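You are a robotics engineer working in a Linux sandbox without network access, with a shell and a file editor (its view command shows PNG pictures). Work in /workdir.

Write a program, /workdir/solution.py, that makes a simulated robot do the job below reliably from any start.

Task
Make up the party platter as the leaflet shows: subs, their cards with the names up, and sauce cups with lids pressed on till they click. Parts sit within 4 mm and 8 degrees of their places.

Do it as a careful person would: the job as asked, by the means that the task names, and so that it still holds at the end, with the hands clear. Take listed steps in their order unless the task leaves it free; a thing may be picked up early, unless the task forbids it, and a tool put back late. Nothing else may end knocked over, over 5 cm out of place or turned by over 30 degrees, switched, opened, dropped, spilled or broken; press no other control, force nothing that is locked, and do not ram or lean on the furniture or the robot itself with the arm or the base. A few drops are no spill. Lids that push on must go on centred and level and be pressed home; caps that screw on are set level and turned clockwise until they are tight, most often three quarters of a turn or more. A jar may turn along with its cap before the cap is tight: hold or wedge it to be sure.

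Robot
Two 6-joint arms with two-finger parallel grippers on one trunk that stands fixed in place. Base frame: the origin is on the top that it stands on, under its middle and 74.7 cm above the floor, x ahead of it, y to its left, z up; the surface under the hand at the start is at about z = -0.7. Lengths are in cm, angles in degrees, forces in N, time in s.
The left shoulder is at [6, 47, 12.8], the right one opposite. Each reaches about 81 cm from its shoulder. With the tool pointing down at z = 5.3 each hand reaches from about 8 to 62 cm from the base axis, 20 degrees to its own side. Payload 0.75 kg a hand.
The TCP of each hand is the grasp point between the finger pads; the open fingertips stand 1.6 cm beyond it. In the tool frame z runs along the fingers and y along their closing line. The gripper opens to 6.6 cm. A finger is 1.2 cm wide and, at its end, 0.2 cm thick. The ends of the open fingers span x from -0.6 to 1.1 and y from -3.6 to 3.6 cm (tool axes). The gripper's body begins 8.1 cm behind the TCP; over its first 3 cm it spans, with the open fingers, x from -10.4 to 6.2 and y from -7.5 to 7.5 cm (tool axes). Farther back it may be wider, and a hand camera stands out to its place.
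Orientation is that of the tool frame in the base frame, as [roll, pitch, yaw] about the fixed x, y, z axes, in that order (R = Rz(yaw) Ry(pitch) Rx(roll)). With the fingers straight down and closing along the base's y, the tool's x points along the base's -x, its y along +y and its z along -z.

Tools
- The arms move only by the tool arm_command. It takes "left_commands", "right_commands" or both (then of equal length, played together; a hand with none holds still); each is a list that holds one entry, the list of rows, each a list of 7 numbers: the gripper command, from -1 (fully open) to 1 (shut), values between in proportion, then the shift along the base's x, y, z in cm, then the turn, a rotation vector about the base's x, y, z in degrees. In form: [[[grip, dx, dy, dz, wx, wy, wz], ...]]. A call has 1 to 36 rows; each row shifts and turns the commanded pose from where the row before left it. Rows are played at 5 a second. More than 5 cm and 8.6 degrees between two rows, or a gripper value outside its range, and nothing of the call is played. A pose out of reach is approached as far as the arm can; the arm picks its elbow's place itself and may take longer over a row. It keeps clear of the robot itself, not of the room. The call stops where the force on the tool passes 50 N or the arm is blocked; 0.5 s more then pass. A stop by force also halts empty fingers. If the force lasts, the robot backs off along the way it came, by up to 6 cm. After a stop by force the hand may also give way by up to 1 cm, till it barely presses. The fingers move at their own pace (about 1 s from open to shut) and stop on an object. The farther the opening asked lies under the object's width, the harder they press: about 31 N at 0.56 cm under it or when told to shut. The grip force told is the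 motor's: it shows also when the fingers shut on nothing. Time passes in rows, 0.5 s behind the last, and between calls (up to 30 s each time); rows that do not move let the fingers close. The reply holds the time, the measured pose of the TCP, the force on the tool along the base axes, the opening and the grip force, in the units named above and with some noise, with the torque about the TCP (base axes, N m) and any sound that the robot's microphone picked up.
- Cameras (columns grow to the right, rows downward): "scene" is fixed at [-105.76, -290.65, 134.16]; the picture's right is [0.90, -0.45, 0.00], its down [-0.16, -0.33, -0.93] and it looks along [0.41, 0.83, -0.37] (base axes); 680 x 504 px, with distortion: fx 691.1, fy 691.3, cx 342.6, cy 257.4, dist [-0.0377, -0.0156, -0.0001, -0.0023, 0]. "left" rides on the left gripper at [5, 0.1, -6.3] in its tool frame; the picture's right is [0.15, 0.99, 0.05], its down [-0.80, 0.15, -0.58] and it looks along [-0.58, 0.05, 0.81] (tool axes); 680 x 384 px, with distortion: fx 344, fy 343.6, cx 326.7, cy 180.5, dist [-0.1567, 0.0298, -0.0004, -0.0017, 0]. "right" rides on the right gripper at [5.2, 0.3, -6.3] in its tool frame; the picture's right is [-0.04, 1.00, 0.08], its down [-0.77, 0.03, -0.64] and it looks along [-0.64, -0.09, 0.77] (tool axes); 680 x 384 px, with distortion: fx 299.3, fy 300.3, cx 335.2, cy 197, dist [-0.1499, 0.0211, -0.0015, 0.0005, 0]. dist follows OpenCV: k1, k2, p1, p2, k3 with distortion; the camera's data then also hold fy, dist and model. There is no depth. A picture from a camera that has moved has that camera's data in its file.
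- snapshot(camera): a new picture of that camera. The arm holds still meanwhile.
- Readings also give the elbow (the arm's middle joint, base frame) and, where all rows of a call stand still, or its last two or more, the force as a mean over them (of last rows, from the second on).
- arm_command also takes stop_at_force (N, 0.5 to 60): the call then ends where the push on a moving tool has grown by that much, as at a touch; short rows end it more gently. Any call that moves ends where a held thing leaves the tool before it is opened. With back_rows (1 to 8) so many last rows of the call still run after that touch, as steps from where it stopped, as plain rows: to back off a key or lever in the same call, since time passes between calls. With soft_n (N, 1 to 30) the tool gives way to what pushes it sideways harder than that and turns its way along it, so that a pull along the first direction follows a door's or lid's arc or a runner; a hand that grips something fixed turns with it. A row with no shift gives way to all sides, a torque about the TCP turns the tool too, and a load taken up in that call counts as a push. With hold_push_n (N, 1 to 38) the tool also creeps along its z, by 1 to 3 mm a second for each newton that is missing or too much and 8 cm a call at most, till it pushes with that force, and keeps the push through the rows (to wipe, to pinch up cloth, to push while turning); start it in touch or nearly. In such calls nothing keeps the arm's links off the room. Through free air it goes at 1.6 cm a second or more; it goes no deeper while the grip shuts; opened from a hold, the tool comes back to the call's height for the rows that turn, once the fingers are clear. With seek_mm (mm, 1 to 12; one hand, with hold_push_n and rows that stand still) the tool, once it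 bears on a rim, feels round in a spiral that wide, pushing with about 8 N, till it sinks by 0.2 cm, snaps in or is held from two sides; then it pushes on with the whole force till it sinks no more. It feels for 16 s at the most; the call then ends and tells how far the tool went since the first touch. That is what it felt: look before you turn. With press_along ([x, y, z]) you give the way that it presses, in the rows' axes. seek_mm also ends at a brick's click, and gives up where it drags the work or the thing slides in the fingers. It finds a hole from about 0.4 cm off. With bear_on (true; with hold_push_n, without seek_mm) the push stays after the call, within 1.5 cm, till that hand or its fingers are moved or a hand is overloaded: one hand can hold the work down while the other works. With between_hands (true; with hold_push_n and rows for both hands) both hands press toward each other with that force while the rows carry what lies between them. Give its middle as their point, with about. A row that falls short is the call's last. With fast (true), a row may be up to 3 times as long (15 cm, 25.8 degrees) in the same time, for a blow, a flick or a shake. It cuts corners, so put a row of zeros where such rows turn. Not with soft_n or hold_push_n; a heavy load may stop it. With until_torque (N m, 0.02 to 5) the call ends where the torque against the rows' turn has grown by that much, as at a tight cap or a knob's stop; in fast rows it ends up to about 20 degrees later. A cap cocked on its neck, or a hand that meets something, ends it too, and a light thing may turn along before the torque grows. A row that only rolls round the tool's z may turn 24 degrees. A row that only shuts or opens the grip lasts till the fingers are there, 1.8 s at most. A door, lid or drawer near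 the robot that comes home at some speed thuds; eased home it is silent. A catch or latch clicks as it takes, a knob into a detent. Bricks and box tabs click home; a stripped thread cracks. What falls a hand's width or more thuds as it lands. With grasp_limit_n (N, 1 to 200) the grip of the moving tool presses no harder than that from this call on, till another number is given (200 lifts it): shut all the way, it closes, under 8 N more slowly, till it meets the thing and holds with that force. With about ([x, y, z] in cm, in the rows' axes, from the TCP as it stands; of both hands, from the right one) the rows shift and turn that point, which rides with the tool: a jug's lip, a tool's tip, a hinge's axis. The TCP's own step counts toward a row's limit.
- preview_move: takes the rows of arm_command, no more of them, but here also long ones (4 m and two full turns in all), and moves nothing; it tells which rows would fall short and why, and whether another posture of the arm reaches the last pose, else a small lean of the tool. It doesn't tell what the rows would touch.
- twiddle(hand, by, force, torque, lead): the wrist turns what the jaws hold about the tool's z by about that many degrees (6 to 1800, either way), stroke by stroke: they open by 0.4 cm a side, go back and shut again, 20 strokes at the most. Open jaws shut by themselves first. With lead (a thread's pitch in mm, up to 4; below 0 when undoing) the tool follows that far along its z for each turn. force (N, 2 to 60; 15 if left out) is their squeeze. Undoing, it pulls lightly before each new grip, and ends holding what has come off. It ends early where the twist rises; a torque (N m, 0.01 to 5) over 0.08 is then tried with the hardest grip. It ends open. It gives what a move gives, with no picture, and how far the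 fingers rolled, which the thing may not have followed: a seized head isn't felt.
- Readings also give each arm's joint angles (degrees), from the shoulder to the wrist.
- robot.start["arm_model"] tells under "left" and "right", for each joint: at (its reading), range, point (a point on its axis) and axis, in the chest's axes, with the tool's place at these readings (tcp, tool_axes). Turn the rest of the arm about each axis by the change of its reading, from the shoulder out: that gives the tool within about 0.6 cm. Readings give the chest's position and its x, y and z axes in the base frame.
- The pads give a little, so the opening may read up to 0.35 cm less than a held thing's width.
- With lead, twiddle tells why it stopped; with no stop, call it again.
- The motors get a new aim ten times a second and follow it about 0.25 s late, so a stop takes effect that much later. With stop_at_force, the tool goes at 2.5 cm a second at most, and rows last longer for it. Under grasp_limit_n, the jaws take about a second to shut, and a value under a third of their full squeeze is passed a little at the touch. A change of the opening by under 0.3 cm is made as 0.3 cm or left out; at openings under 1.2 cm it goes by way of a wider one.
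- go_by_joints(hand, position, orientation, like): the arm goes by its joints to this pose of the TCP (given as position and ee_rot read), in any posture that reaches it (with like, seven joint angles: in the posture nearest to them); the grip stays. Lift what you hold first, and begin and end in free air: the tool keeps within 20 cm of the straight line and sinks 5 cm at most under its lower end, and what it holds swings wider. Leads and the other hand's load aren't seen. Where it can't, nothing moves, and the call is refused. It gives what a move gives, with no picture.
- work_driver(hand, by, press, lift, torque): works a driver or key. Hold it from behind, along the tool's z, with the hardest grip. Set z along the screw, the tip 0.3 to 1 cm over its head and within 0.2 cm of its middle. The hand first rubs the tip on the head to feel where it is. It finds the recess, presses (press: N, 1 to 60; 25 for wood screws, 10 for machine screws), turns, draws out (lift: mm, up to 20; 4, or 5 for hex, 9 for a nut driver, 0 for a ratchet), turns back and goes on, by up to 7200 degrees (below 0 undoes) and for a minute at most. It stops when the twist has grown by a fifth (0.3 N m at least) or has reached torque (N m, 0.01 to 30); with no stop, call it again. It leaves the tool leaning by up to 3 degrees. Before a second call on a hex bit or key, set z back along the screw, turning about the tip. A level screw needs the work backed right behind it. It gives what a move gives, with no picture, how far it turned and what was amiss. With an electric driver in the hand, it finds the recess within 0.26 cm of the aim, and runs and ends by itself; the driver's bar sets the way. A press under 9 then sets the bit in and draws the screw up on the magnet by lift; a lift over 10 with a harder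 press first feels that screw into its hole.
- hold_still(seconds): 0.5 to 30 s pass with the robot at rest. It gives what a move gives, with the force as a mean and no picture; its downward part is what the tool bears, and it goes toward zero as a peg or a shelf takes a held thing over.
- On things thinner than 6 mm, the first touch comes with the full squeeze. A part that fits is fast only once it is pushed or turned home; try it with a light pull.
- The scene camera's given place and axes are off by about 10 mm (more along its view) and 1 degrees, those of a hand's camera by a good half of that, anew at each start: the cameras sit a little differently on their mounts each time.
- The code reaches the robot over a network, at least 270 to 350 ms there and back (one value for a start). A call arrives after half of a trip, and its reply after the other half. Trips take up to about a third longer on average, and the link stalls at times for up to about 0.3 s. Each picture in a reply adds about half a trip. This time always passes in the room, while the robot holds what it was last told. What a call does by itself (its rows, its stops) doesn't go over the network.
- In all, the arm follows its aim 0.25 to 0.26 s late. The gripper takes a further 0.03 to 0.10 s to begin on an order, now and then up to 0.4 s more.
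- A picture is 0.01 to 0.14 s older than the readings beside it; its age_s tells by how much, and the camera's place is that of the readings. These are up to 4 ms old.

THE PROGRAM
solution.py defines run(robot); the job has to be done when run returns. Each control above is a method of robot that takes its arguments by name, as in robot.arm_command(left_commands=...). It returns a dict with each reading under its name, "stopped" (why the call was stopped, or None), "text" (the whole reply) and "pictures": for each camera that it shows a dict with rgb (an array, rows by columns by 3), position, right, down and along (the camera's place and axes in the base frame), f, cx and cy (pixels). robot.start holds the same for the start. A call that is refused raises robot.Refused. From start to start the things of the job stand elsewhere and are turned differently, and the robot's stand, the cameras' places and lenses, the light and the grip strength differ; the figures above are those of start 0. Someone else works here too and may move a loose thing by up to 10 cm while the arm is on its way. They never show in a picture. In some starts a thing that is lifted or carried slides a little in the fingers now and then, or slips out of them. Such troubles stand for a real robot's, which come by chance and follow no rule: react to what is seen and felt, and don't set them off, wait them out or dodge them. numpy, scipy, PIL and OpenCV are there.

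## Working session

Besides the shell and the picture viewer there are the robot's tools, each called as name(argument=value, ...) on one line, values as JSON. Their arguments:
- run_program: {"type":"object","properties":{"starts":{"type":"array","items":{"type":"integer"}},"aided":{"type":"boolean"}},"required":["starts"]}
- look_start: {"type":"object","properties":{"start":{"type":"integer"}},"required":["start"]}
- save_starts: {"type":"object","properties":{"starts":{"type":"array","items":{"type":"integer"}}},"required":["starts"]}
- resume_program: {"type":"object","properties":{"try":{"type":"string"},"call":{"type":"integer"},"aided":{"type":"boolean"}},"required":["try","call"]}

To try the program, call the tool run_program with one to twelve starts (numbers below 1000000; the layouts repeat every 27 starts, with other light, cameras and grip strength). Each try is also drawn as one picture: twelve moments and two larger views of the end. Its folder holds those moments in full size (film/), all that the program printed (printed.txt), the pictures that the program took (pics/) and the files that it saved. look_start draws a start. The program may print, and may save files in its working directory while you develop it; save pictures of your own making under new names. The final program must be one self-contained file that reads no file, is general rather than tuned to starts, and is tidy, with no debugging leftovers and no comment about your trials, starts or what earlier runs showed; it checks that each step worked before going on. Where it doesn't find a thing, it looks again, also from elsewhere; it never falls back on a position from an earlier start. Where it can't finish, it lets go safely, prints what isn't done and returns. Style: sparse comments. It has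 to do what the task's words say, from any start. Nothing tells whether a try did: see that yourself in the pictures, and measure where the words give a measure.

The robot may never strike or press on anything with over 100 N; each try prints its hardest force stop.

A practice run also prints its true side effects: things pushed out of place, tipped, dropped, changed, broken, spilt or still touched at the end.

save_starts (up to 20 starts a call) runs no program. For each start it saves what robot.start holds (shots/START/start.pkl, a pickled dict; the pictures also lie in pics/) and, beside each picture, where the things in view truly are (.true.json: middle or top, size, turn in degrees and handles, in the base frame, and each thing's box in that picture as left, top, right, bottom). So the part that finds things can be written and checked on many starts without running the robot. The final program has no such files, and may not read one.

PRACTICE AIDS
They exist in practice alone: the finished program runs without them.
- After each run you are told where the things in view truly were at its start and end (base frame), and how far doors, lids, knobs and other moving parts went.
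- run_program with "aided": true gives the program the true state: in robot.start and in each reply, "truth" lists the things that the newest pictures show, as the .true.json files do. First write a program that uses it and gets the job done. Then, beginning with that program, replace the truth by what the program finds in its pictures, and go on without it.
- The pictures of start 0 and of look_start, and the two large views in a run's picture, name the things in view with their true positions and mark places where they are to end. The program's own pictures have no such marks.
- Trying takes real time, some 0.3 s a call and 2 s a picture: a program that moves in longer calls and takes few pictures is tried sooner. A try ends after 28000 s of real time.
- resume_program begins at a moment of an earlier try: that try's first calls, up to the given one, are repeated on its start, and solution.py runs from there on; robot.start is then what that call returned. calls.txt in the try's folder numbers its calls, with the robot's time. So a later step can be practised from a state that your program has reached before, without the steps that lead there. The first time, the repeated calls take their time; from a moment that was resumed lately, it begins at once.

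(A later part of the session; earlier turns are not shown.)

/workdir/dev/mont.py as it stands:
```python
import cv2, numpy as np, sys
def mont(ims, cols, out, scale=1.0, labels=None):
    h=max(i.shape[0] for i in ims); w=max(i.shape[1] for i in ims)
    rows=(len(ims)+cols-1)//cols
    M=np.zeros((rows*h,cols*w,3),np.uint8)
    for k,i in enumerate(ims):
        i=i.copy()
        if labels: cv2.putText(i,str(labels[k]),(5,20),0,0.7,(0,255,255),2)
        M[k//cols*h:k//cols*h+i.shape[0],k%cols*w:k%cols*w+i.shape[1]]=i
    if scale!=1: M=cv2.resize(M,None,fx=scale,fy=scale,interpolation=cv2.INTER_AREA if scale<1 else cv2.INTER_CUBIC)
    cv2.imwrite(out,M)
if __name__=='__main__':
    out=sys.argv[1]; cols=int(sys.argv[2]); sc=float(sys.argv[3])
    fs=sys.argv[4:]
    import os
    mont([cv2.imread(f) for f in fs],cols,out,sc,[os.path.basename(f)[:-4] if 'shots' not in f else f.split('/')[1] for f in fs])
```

```bash
cd /workdir && cat src/e_parts.py src/x_survey.py dev/common.py dev/det1.py
```

```text
# ---------------------------------------------------------------- the parts

# Typical chromas: red less green and green less blue, over the brightest of the three.
FLAVOURS = {"ham": (0.6, 0.03), "turkey": (-0.16, -0.3), "veggie": (-0.36, 0.37)}
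SAUCES = {"marinara": (0.52, 0.06), "garlic": (0.04, 0.1), "pesto": (-0.09, 0.44), "honey mustard": (0.17, 0.43)}


def tinted(rgb, flavour):
    """How much of a flavour's colour (red, blue, green) there is; over 158 counts as that colour."""
    r, g, b = np.moveaxis(rgb, -1, 0)
    if flavour == "ham":
        tint, low, high = np.minimum(r - 2 * g + b, 1.2 * (r - b)), 0.02, 0.58
    elif flavour == "turkey":
        tint, low, high = np.minimum(b - r, 3 * (b - g)), -0.2, 0.44
    else:
        tint, low, high = np.minimum(g - r, 2 * (g - b)), -0.15, 0.33
    return np.clip((tint / (np.maximum(np.maximum(r, g), b) + 20) - low) / (high - low), 0, 1) * 255


def leafy(rgb):
    return 160 + 300 * (rgb[..., 1] - rgb[..., 0]) / (rgb[..., 0] + rgb[..., 1] + 20)


def pale(rgb):
    return 16 * np.sqrt(np.minimum(rgb[..., 1], rgb[..., 2]))


def chroma(rgb):
    return -np.diff(rgb, axis=-1) / (rgb.max(-1, keepdims=True) + 20)


def name_by_colour(colours, palette):
    """Gives each of the chromas a different name from the palette."""
    cost = np.sum((np.array(colours)[:, None] - np.array(list(palette.values()))) ** 2, 2)
    return [list(palette)[k] for k in linear_sum_assignment(cost)[1]]


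def best_views(views, point, count):
    """The views that show the place round a point largest and most nearly whole."""
    ring = Edges.circle(point, 3.0, 8).points
    worth = [v.sees(ring).mean() ** 3 * v.f[0] * (v.T[2, 3] - point[2]) ** 0.5
             / np.linalg.norm(v.T[:3, 3] - point) ** 1.5 if v.T[2, 3] > point[2] else 0 for v in views]
    return [views[k] for k in np.argsort(worth)[::-1][:count] if worth[k] > 0.15 * max(worth)]


class Solid:
    """A box, to keep the hands off, with its upright edges rounded."""

    def __init__(self, T, half, rounding=0.0):
        self.T, self.half, self.rounding = T, np.array(half, float), rounding

    def distance(self, points):
        q = np.abs(apply(inv(self.T), points)) - self.half
        x, y, z = q[..., 0] + self.rounding, q[..., 1] + self.rounding, q[..., 2]
        side = np.hypot(np.maximum(x, 0), np.maximum(y, 0)) + np.minimum(np.maximum(x, y), 0) - self.rounding
        return np.hypot(np.maximum(side, 0), np.maximum(z, 0)) + np.minimum(np.maximum(side, z), 0)


class Part:
    """Its frame lies in its middle, z up as it is to stand. Sizes are for scale 1."""

    def __init__(self, T, scale, flavour=None):
        self.T, self.scale, self.flavour = T, scale, flavour
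        self.half = np.array(self.HALF) * scale
        self.fit = Fit(T)

    def __str__(self):
        return f"{self.flavour or 'sauce'} {type(self).__name__.lower()}"

    @property
    def at(self):
        return self.T[:3, 3]

    def solid(self):
        return Solid(self.T, self.half)


class Coloured(Part):
    """A part that is found by its flavour's colour."""

    @classmethod
    def search(cls, views, scale, table, within, flavour):
        seeds, found = [], []
        for view in views:
            mask = cv2.morphologyEx((view.layer(tinted, flavour) > 158) * view.free, cv2.MORPH_OPEN, np.ones((3, 3)))
            _, _, stats, centres = cv2.connectedComponentsWithStats(mask)
            points = view.on_level(centres, table + 4.5 * scale)
            ranges = np.linalg.norm(points - view.T[:3, 3], axis=1)
            areas = stats[:, 4] * (ranges / view.f[0]) ** 2
            seeds += [(r / min(a, 12), p, view) for p, r, a in zip(points[1:], ranges[1:], areas[1:])
                      if 3 < a < 160 and r < 60 and within(p)]
        tried = []
        for _, point, view in sorted(seeds, key=lambda seed: seed[0]):
            ray = unit(point - view.T[:3, 3])
            if any(np.linalg.norm(point - p) < 2 for p in tried) or any(
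                    np.linalg.norm(np.cross(ray, part.at - point)) < 3.2 for part in found if part.fit.share > 0.75):
                continue
            tried.append(point)
            part = cls(pose(point), scale, flavour)
            if part.home_in(best_views(views, point, 5), table) > 0.55 and within(part.at):
                found.append(part)
        return found

    def agreement(self, views, Ts):
        """How well colour is there, and is missing, where the part at each of the poses would have it so."""
        points, normals, coloured = self.patches()
        P = np.einsum("nij,pj->npi", Ts[:, :3, :3], points * self.scale) + Ts[:, None, :3, 3]
        N = np.einsum("nij,pj->npi", Ts[:, :3, :3], normals)
        there, count = 0, 1e-3
        for view in views:
            seen = view.sees(P) & (np.sum(unit(view.T[:3, 3] - P) * N, 2) > 0.15)
            there = there + seen * (sample(view.layer(tinted, self.flavour), view.project(P)) > 158)
            count = count + seen
        return sum(sign * there[:, k].sum(1) / count[:, k].sum(1) for k, sign in ((coloured, 1), (~coloured, -1)))

    def home_in(self, views, table):
        steps = np.arange(-2.4, 2.5, 0.8)
        for rests in self.rests():
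            Ts = np.array([pose((self.at[0] + x, self.at[1] + y, table + z), R) for z, R in rests for x in steps for y in steps])
            scores = self.agreement(views[:3], Ts)
            if scores.max() > 0.5:
                fit = fit_edges(views, self.model, Ts[scores.argmax()], self.LOOSE, (12, 8, 5, 4))
                self.fit = max(self.fit, fit, key=lambda f: f.merit)
        self.T = self.fit.T
        if self.fit.share > 0.4:
            self.tell_face(views)
        return self.fit.share * (self.fit.hits > 30)

    def tell_face(self, views):
        fits = [fit_edges(views, self.model, self.T @ pose(R=R), (0.5, 0.5, 0.5, 12, 4, 4), (6, 4, 4)) for R in self.FACES]
        self.fit = max(fits, key=lambda f: f.merit)
        self.T = self.fit.T


def loaf(count):
    """Evenly spaced points round a sub's cross-section, and their normals."""
    a = np.linspace(0, 2 * np.pi, 800)
    rim = np.c_[0 * a, np.cos(a), np.sin(a)]
    rim = np.sign(rim) * np.abs(rim) ** (2 / np.where(rim[:, 2:] > 0, 2.8, 4.25)) * [0, 2.68, 2.58]
    length = np.r_[0, np.cumsum(np.linalg.norm(np.diff(rim, axis=0), axis=1))]
    points = np.array([np.interp(np.arange(count) * length[-1] / count, length, r) for r in rim.T]).T
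    return points, unit(np.cross(np.roll(points, -1, 0) - np.roll(points, 1, 0), (1, 0, 0)))


class Sub(Coloured):
    HALF, BAND = (4.2, 2.65, 2.55), 1.945
    LOOSE = (1, 1, 1, 15, 12, 15)
    FACES = [rot_x(a) for a in range(0, 360, 45)]
    SECTION, NORMALS = loaf(144)

    def solid(self):
        return Solid(self.T @ pose(R=rot_y(90)), self.half[::-1], 1.5 * self.scale)

    def rests(self):
        lying = [[(self.half[2] + z, rot_z(yaw)) for z in (0, 1.2) for yaw in range(first, first + 90, 15)] for first in (0, 90)]
        return lying + [[(self.half[0] + z, rot_z(yaw) @ rot_y(90)) for z in (0, 1.2) for yaw in (0, 30, 60)]]

    def patches(self):
        along = np.repeat([-3.8, -2.6, -1.4, 0, 1.4, 2.6, 3.8], 12)
        return (np.tile(self.SECTION[::12], (7, 1)) + along[:, None] * [1, 0, 0], np.tile(self.NORMALS[::12], (7, 1)),
                np.abs(along) < self.BAND)

    def model(self, view, eye):
        eye, x = eye / self.scale, np.array([self.BAND, 0, 0])
        facing = np.sum(unit(eye - self.SECTION) * self.NORMALS, 1)
        seen = np.flatnonzero(facing[::4] > 0.2) * 4
        band = [Edges(self.SECTION[seen] + s * x, np.cross(x, self.NORMALS[seen]), -s * x) for s in (1, -1)]
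        for k in np.flatnonzero(facing * np.roll(facing, 1) < 0):
            band.append(Edges.line(self.SECTION[k] - x, self.SECTION[k] + x, -self.NORMALS[k], 8, 0.1))
        # Lettuce lies on tomato all round.
        filling = Edges.rectangle((0, 0, 0.16), self.HALF[:2], 3.0)
        filling = filling[(filling.facing(eye) > 0.3) & (np.abs(filling.points[:, 0]) > self.BAND + 0.3)]
        return [(Edges.join(band).scaled(self.scale), view.layer(tinted, self.flavour), 35, False),
                (Edges(filling.points * self.scale, filling.along, UP), view.layer(leafy), 15, False)]


def upright_frame(half_width, low, high, y):
    return Edges.rectangle((0, (low + high) / 2, -y), (half_width, (high - low) / 2), 4).placed(pose(R=rot_x(90)))


class Card(Coloured):
    HALF, LABEL = (3.13, 0.125, 3.95), (2.79, 1.06, 3.6)
    LOOSE = (1, 1, 0.5, 3, 3, 15)
    FACES = [np.eye(3), rot_y(180)]

    def rests(self):
        return [[(self.half[2] + 0.45, rot_z(yaw)) for yaw in range(0, 180, 10)],
                [(self.half[1], rot_z(yaw) @ rot_x(90)) for yaw in range(0, 360, 20)]]

    def patches(self):
        points = np.array(list(itertools.product((-4, -2.2, 0, 2.2, 4), (-0.125, 0.125), (-0.6, 0.5, 1.7, 3.0, 3.8))))
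        coloured = (np.abs(points[:, 0]) < 3) & ((points[:, 2] < self.LABEL[1]) | (points[:, 2] > self.LABEL[2]))
        return points, np.sign(points) * [0, 1, 0], coloured

    def model(self, view, eye):
        eye = eye / self.scale
        front = np.sign(eye[1]) * self.HALF[1]
        rim = upright_frame(self.HALF[0], -2.0, self.HALF[2], 0)
        rim = rim[rim.bright[:, 2] > -0.5]
        rim.points[:, 1] = np.where(rim.facing(eye) > 0, -front, front)
        parts = [Edges(rim.points, rim.along, -rim.bright)]
        if abs(unit(eye)[1]) > 0.2:
            parts.append(upright_frame(*self.LABEL, front))
        return [(Edges.join(parts).scaled(self.scale), view.layer(tinted, self.flavour), 25, False)]


class Round(Part):
    """A part that is found by its white rim, given by radius and height."""

    def solid(self):
        return Solid(self.T, self.half, self.half[0])

    def model(self, view, eye):
        rim = Edges.circle((0, 0, self.RIM[1]), self.RIM[0], 48).scaled(self.scale)
        return [(rim, view.layer(pale), 3 + view.grain, True)]

    @classmethod
    def search(cls, views, scale, table, within, flavour=None):
        pitch, level = 0.2, table + (cls.HALF[2] + cls.RIM[1]) * scale
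        around = level_grid((-3.6, 3.7), (-3.6, 3.7), 0, pitch)
        off = (np.linalg.norm(around, axis=2) - cls.RIM[0] * scale) / 0.22
        profile = -off * np.exp(-off ** 2 / 2)
        kernel = unit(around) * (profile / np.abs(profile).sum())[..., None]
        seeds = []
        for view in views:
            x, y, _ = view.T[:3, 3] + 15 * view.T[:3, 2]
            grid = level_grid((x - 30, x + 30), (y - 30, y + 30), level, pitch)
            tone = cv2.GaussianBlur(sample(view.layer(pale), view.project(grid)), (0, 0), 0.7)
            slope = np.array(np.gradient(tone)) * view.sees(grid)
            slope /= np.hypot(*slope) + 2.5
            score = sum(cv2.filter2D(slope[k], -1, kernel[..., k]) for k in (0, 1))
            peaks = (score > 0.15) & (score == cv2.dilate(score, np.ones((15, 15))))
            seeds += [seed for seed in zip(score[peaks], grid[peaks]) if within(seed[1])]
        tried, found = [], []
        for _, point in sorted(seeds, key=lambda seed: -seed[0]):
            if len(tried) < 60 and all(np.linalg.norm(point - p) > 0.9 for p in tried):
                tried.append(point)
                part = cls(pose(point - cls.RIM[1] * scale * UP), scale, flavour)
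                near = best_views(views, point, 5)
                part.fit = fit_edges(near, part.model, part.T, (0.6, 0.6, 0.04, 0.6, 0.6, 0.01), (6, 4, 4))
                part.T = part.fit.T
                if part.fit.share > 0.55 and part.fit.hits > 30 and abs(part.at[2] - table - part.half[2]) < 0.9:
                    part.colour = part.inside(near)
                    found.append(part)
        return found

    def inside(self, views):
        points = apply(self.T, Edges.circle((0, 0, self.half[2] - 0.6), 1.3 * self.scale, 16).points)
        return np.median(np.vstack([chroma(sample(v.rgb, v.project(points)))[v.sees(points)] for v in views]), 0)


class Cup(Round):
    HALF, RIM = (2.68, 2.68, 1.8), (2.61, 1.82)


class Lid(Round):
    HALF, RIM = (3.0, 3.0, 0.5), (2.825, 0.28)


def distinct(parts):
    """Of finds that claim the same place, keeps the best."""
    kept = []
    for part in sorted(parts, key=lambda p: -p.fit.share * min(p.fit.hits, 90) ** 0.3):
        if all(other.solid().distance(part.at) > 1.2 and part.solid().distance(other.at) > 1.2 for other in kept):
            kept.append(part)
    return kept


class Leaflet:
    """Its frame lies in the middle of its lower edge, with y up the sheet."""

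    WIDTH, HEIGHT = 42.0, 29.7

    def __init__(self, views, table):
        self.scale, self.T = 0.97, None
        edges = self.outline()[::3]
        Ts = np.array([pose((x, y, table + 0.8), rot_z(yaw - 90) @ rot_x(59))
                       for x in np.arange(44, 68, 1.2) for y in range(-34, 35, 2) for yaw in range(-16, 17, 4)])
        pairs = [np.einsum("nij,pj->npi", Ts[:, :3, :3], edges.points + d * edges.bright) + Ts[:, None, :3, 3] for d in (1.5, -1.5)]
        views = [v for y in (12, -12) for v in best_views(views, np.array([56, y, table + 4]), 4)]
        score = 0
        for view in views:
            inner, outer = (sample(view.layer(pale), view.project(P)) for P in pairs)
            score = score + np.sum(np.clip(inner - outer, -30, 30) * view.sees(pairs[0]) * view.sees(pairs[1]), 1)
        fits = {}
        for self.scale in np.arange(0.88, 1.09, 0.025):
            fits[self.scale] = fit_edges(views, self.model, Ts[score.argmax()], (2, 1, 1.5, 3, 3, 2), (24, 16, 10, 6))
        self.scale = max(fits, key=lambda s: fits[s].merit)
        self.fit = fits[self.scale]
        self.T = self.fit.T

    def outline(self):
        edges = Edges.rectangle((0, self.HEIGHT / 2, 0), (self.WIDTH / 2, self.HEIGHT / 2), 2).scaled(self.scale)
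        return Edges(edges.points, edges.along, -edges.bright)[edges.bright[:, 1] < 0.5]

    def model(self, view, eye):
        return [(self.outline(), view.layer(pale), 8, False)]

    def solid(self):
        half = np.array([self.WIDTH, self.HEIGHT + 2, 8]) * self.scale / 2
        return Solid(self.T @ pose((0, half[1] - 1, -half[2])), half)

    def plan_at(self):
        return self.T @ pose(np.array([13.4, 4.4, 0]) * self.scale)

    def read_plan(self, views):
        """The flavours of the columns and the sauces of the wells, from the picture from above."""
        size = 0.272 * self.scale
        frame = Platter.RIM[::3].scaled(size)
        for view in best_views(views, self.plan_at()[:3, 3], 4):
            fit = fit_edges([view], lambda v, eye: [(frame, v.grey, 25, False)], self.plan_at(), (1, 1, 1, 2, 2, 2), (10, 6, 4))
            if fit.hits > 0.8 * len(frame):
                spots = np.array(sum(Platter.POCKETS, []) + Platter.WELLS)[:, None] + Edges.circle((0, 0, 0), 1, 8).points
                colours = np.median(chroma(sample(view.rgb, view.project(apply(fit.T, spots * size)))), 1)
                return name_by_colour(colours[:6].reshape(3, 2, 2).mean(1), FLAVOURS), name_by_colour(colours[6:], SAUCES)


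class Job:
    def __init__(self, robot):
        self.arms = [Arm(robot, name) for name in HANDS]
        self.views = []
        self.platter = None

    def look_from(self, arm, T):
        arm.follow(arm.arc(arm.T, T))
        self.views.append(arm.look())
        return self.views[-1]

    def get_bearings(self):
        fingers, sights = {name: [] for name in HANDS}, []
        for arm in self.arms:
            arm.glide(arm.drawn_in(shifted(arm.T, max(24 - arm.T[2, 3], 0) * UP)))
            for width, out in ((2.5, 30), (4.5, 26), (OPEN, 22)):
                arm.asked = width
                self.look_from(arm, arm.spot(5, out, 22, 0, -20))
            fingers[arm.name] = measure_mount(arm, self.views[-3:])
            print(arm.name, 'fingers', [(f.hits, round(f.share, 2)) for f in fingers[arm.name]])
        platter = Platter(pose((38, 0, 1.2)), 0.96)
        calibrate(self.arms, platter, sights, fingers)

        def note(view, fit):
            print(view.hand, fit.hits, round(fit.share, 2), end=' ')
            if fit.hits > 100 and fit.share > 0.85:
                T, fit.T = fit.T, inv(view.T) @ fit.T
                if not sights:
                    platter.T = pose(T[:3, 3], rot_z(bearing(T[:3, 0])))
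                sights.append((view, fit, platter.scale))
                print(np.round(calibrate(self.arms, platter, sights, fingers))[-3:], round(platter.scale, 4), end='')
            print()

        for arm in self.arms:
            first = len(self.views)
            for spot in ((-5, 18, 21, -35, -25), (0, 27, 24, -65, -15), (0, 42, 22, -50, -12), (0, 44, 22, 0, -8),
                         (22, 44, 22, 0, -8), (24, 28, 23, 0, -22), (12, 15, 21, 0, -28), (42, 15, 21, 0, -28),
                         (72, 15, 21, 0, -28), (95, 22, 22, 0, -22), (72, 28, 23, 0, -22), (48, 28, 23, 0, -22),
                         (45, 42, 22, 0, -12), (70, 40, 22, 0, -12)):
                self.look_from(arm, arm.spot(*spot))
            for k in (12, 11, 13, 4, 10, 5):
                view = arm.locate(self.views[first + k])
                if any(v.hand == arm.name for v, _, _ in sights):
                    note(view, platter.lock(view, platter.T, tries=3))
                else:
                    note(view, search_platter(view, platter.scale, platter.T[2, 3]))
            centre = platter.T[:3, 3]
            towards = bearing(centre - arm.kin.shoulder)
            for yaw, pitch, roll, distance in ((-85, 0, 15, 24), (-45, 20, -10, 21), (-10, -8, 20, 27), (0, 25, 0, 26),
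                                               (15, 0, -20, 20), (50, 15, 10, 25), (90, -5, -15, 21), (130, -15, -10, 24)):
                T = arm.drawn_in(arm.aimed_at(centre, distance, downward(towards - arm.side * yaw, pitch, -arm.side * roll)), 2.5)
                T[0, 3] = min(T[0, 3], 42); T[2, 3] = max(T[2, 3], 14)
                if arm.reaches(T):
                    view = self.look_from(arm, T)
                    note(view, platter.lock(view, platter.T))
                else:
                    print('no reach', yaw, arm.motor(T))
            T = arm.drawn_in(pose([centre[0] + 4, centre[1] + arm.side * 5, 20], downward(0, 22)), 2)
            self.look_from(arm, T)
            arm.follow(arm.arc(arm.T, arm.spot(5, 22, 22, 0, -20)))
        self.platter = platter
        print(np.round(calibrate(self.arms, platter, sights, fingers)))
        for view in self.views:
            self.arms[HANDS.index(view.hand)].locate(view)


import pickle, time
def run(robot):
    np.set_printoptions(precision=2, suppress=True, linewidth=200)
    truth = {}
    import sys; sys.stdout = open('out.txt', 'w', 1)
    moves = []
    class Spy:
        start = robot.start
        def __getattr__(s, n):
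            def f(**k):
                r = getattr(robot, n)(**k)
                for t in r.get('truth') or []: truth[t['name'], tuple(t['centre'])] = t
                if r['stopped']: print('STOP', r['text'])
                return r
            return f
    job = Job(Spy())
    try:
        job.get_bearings()
        print(job.platter.T[:3, 3], bearing(job.platter.T[:3, 0]), job.platter.scale * 32, robot.start['truth'][0])
        for a in job.arms: print(a.errors)
    finally:
        pickle.dump(dict(views=[{k: v for k, v in v.__dict__.items() if k not in ('layers', 'grey', 'free')} for v in job.views], truth=list(truth.values()), moves=moves,
                     platter=job.platter and (job.platter.T, job.platter.scale), errors=[a.errors for a in job.arms], start=robot.start), open('log.pkl', 'wb'))
import sys, pickle, glob, json, os
sys.path.insert(0,'/workdir/dev')
from mont import mont
for _f in sorted(glob.glob('/workdir/src/[a-w]_*.py')):
    exec(compile(open(_f).read(),_f,'exec'))
np.set_printoptions(precision=2,suppress=True,linewidth=200)
def load(run):
    L=pickle.load(open(f'/workdir/runs/{run}/log.pkl','rb'))
    return L
def bgr(rgb): return np.ascontiguousarray(rgb[...,::-1])
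def Tcam(c): return pose(c['position'],Rotation.from_matrix(np.c_[c['right'],c['down'],c['along']]).as_matrix())
def Tread(r,h): return pose(r[h+'_position'],Rotation.from_euler('xyz',r[h+'_ee_rot'],degrees=True).as_matrix())
def proj(c,T,P):
    Q=apply(inv(T),P); x=Q[...,0]/Q[...,2]; y=Q[...,1]/Q[...,2]
    k1,k2,p1,p2,k3=c['dist']; r2=x*x+y*y; g=1+k1*r2+k2*r2*r2
    return np.stack([(x*g+2*p1*x*y+p2*(r2+2*x*x))*c['f']+c['cx'],(y*g+p1*(r2+2*y*y)+2*p2*x*y)*c['fy']+c['cy']],-1)
class _R: pass
def world(run):
    L=load(run); r=_R(); r.start=L['start']
    arms=[Arm(r,h) for h in HANDS]
    for a,e in zip(arms,L['errors']): a.set_errors(e)
    views=[]
    for d in L['views']:
        v=View.__new__(View); v.__dict__.update(d); v.layers={}; v.grey=as_bytes(v.rgb.astype(np.float32).mean(2)); v.free=np.ones(v.grey.shape,np.uint8)
        arms[HANDS.index(v.hand)].locate(v); views.append(v)
    return L,arms,views,Platter(*L['platter'])
def runs(p): return sorted((os.path.basename(d) for d in glob.glob(f'/workdir/runs/{p}_start*')),key=lambda s:int(s.split('start')[1]))
def truths(L,pl):
    tp=[t for t in L['truth'] if 'platter' in t['name']][0]
    off=pl.T[:3,3]-tp['centre']-np.array([0,0,pl.HEIGHT*pl.scale/2])
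    return [dict(t,c=np.array(t['centre'])+off) for t in L['truth']]
from common import *
import time
for run in sum((runs(p) if '_' not in p else [p] for p in sys.argv[1:]),[]):
    L,arms,views,pl=world(run); s=pl.scale; table=pl.T[2,3]-pl.HEIGHT*s
    t0=time.time()
    lf=Leaflet(views,table); plan=lf.read_plan(views); t1=time.time()
    def within(p):
        q=apply(inv(lf.T),p)
        return min(np.hypot(*(p-a.kin.shoulder)[:2]) for a in arms)<76 and p[0]>-8 and not (abs(q[0])<21*lf.scale and q[2]<1)
    found=[]
    for K in (Sub,Card):
        for fl in FLAVOURS: found+=K.search(views,s,table,within,fl)
    t2=time.time()
    for K in (Cup,Lid): found+=K.search(views,s,table,within)
    n=len(found); found=distinct(found)
    cups=[p for p in found if isinstance(p,Cup)][:4]
    for c,nm in zip(cups,name_by_colour([c.colour for c in cups],SAUCES)): c.flavour=nm
    print(run,'leaf',round(lf.scale,2),round(lf.fit.share,2),lf.T[:3,3],round(angle_between(lf.T[:3,2],UP)),plan and ''.join(x[0] for x in plan[0]+plan[1]),'t',np.diff([t0,t1,t2,time.time()]),n,len(found))
    TT=[t for t in truths(L,pl) if t['name'].split()[-1] in('sub','card','cup','lid')]; worst=0; low=1
    for p in found:
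        t=min(TT,key=lambda t:np.linalg.norm(t['c']-p.at)); d=p.at-t['c']; tilt=angle_between(p.T[:3,2],UP)
        yaw=wrap(bearing(p.T[:3,0])-t['yaw'],180)*isinstance(p,Coloured)
        ok=str(p).split()[0]==t['name'].split()[0] and str(p).split()[-1]==t['name'].split()[-1] and np.linalg.norm(d)<0.8 and abs(tilt-t['tilt'])<6 and abs(yaw)<5
        if ok: t['ok']=1; worst=max(worst,np.linalg.norm(d)); low=min(low,p.fit.share)
        else: print('   ?',p,p.at,round(p.fit.share,2),p.fit.hits,'tilt',round(tilt),'| near',t['name'],d,t['tilt'],round(yaw))
    for t in TT:
        if 'ok' not in t: print('   MISSED',t['name'],t['c'])
    print('   worst',round(worst,2),'low',round(low,2),len(TT))
```

```bash
cd /workdir && cat src/[a-d]_*.py src/x_survey.py > solution.py && cat dev/mont.py dev/crops.py dev/ortho.py dev/lay.py; ls runs/013_start1 runs/013_start1/film; du -sh runs; df -h . | tail -1
```

```text
import cv2, numpy as np, sys
def mont(ims, cols, out, scale=1.0, labels=None):
    h=max(i.shape[0] for i in ims); w=max(i.shape[1] for i in ims)
    rows=(len(ims)+cols-1)//cols
    M=np.zeros((rows*h,cols*w,3),np.uint8)
    for k,i in enumerate(ims):
        i=i.copy()
        if labels: cv2.putText(i,str(labels[k]),(5,20),0,0.7,(0,255,255),2)
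        M[k//cols*h:k//cols*h+i.shape[0],k%cols*w:k%cols*w+i.shape[1]]=i
    if scale!=1: M=cv2.resize(M,None,fx=scale,fy=scale,interpolation=cv2.INTER_AREA if scale<1 else cv2.INTER_CUBIC)
    cv2.imwrite(out,M)
if __name__=='__main__':
    out=sys.argv[1]; cols=int(sys.argv[2]); sc=float(sys.argv[3])
    fs=sys.argv[4:]
    import os
    mont([cv2.imread(f) for f in fs],cols,out,sc,[os.path.basename(f)[:-4] if 'shots' not in f else f.split('/')[1] for f in fs])
from common import *
def crop(v,c,half,n=220,up=None):
    d=unit(c-v.T[:3,3]); r=unit(np.cross(d,UP)); u=np.cross(r,d)
    g=np.linspace(-half,half,n); P=c+g[None,:,None]*r-g[:,None,None]*u
    return bgr(cv2.remap(v.rgb,*v.project(P).astype(np.float32).transpose(2,0,1),cv2.INTER_CUBIC))
if __name__=='__main__':
    ims=[]
    for run in runs('013')[::2]:
        L,arms,views,pl=world(run)
        tp=[t for t in L['truth'] if 'platter' in t['name']][0]
        off=(pl.T[:3,3]-tp['centre'])*[1,1,0]
        for name in ('ham sub','turkey sub','veggie sub','garlic','honey','marinara','lid','ham card'):
            best=None
            for t in L['truth']:
                if name not in t['name']: continue
                c=np.array(t['centre'])+off
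                for v in views:
                    if v.sees(c+np.array(list(itertools.product((-3,3),(-3,3),(-1,1))))).all():
                        d=np.linalg.norm(c-v.T[:3,3])/v.f[0]
                        if 'sub' in name: d/=0.2+abs(unit(c-v.T[:3,3])@heading(t['yaw']))
                        if best is None or d<best[0]: best=(d,v,c)
            ims.append(crop(best[1],best[2],5.5 if 'sub' in name or 'card' in name else 4))
    mont(ims,8,'/tmp/m.png')
from common import *
ims=[]
for run in runs(sys.argv[1]):
    L,arms,views,pl=world(run)
    z=pl.T[2,3]-pl.HEIGHT*pl.scale
    grid=level_grid((-15,85),(-90,90),z,0.3)
    best=np.full(grid.shape[:2],1e9); im=np.zeros(grid.shape,np.uint8)
    for v in views:
        d=np.linalg.norm((grid-v.T[:3,3])[...,:2],axis=-1)/v.T[2,3]; ok=v.sees(grid)&(d<best)
        im[ok]=sample(v.rgb,v.project(grid))[ok]; best[ok]=d[ok]
    im=bgr(im[::-1,::-1])
    for y in (60,0,-60): cv2.line(im,(int((90-y)/.3),0),(int((90-y)/.3),20),(255,255,255))
    for x in (0,50,70): cv2.line(im,(0,int((85-x)/.3)),(20,int((85-x)/.3)),(255,255,255))
    ims.append(im)
mont(ims,3,'/tmp/m.png',1,[r.split('start')[1] for r in runs(sys.argv[1])])
import json,glob,numpy as np,cv2,os,sys
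sys.path.insert(0,'/workdir/dev')
from mont import mont
def things(s):
    T={}
    for c in ('scene','left','right'):
        for t in json.load(open(f'/workdir/shots/{s}/pics/000_{c}.true.json'))['things']:
            T[(t['name'],tuple(t['centre']))]=t
    return list(T.values())
col={'ham':(0,0,255),'turkey':(255,0,0),'veggie':(0,160,0),'marinara':(0,0,255),'garlic':(150,150,150),'pesto':(0,160,0),'honey':(0,200,230),'sauce':(0,0,0),'party':(0,0,0)}
def draw(T,k=3.3):
    im=np.full((int(85*k),int(150*k),3),255,np.uint8)
    P=lambda x,y:(int((75-y)*k),int((80-x)*k))
    for y in (47,-47):
        cv2.circle(im,P(6,y),int(59*k),(200,200,200),1); cv2.circle(im,P(6,y),int(69*k),(230,200,200),1); cv2.circle(im,P(6,y),int(6*k),(100,100,100),-1)
    cv2.circle(im,P(0,0),5,(100,100,100),-1)
    for t in T:
        c=col.get(t['name'].split()[0],(128,0,128)); x,y,_=t['centre']
        if t['name'].split()[-1] in('cup','lid'):
            cv2.circle(im,P(x,y),int(t['size'][0]/2*k),c,-1 if 'cup' in t['name'] else 1)
        else:
            a=np.radians(t['yaw']); u=np.array([np.cos(a),np.sin(a)]); v=np.array([-u[1],u[0]])
            q=[np.array([x,y])+i*u*t['size'][0]/2+j*v*t['size'][1]/2 for i,j in((1,1),(1,-1),(-1,-1),(-1,1))]
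            cv2.polylines(im,[np.array([P(*p) for p in q])],True,c,1)
            if 'platter' in t['name']: cv2.line(im,P(*q[0]),P(*q[3]),(0,0,0),3)
            if t['tilt']>2: cv2.putText(im,str(t['tilt']),P(x,y+2),0,0.4,(0,0,0),1)
    return im
if __name__=='__main__':
    mont([draw(things(s)) for s in range(27)],4,'/tmp/m.png',1,list(range(27)))
runs/013_start1:
calls.txt
film
film.png
log.pkl
out.txt
pics
printed.txt
solution.py

runs/013_start1/film:
00_0s.png
01_12s.png
02_23s.png
03_35s.png
04_47s.png
05_61s.png
06_81s.png
07_93s.png
08_105s.png
09_122s.png
10_137s.png
11_153s.png
1.4G	runs
/dev/vda        252G  3.3G   78G   5% /
```

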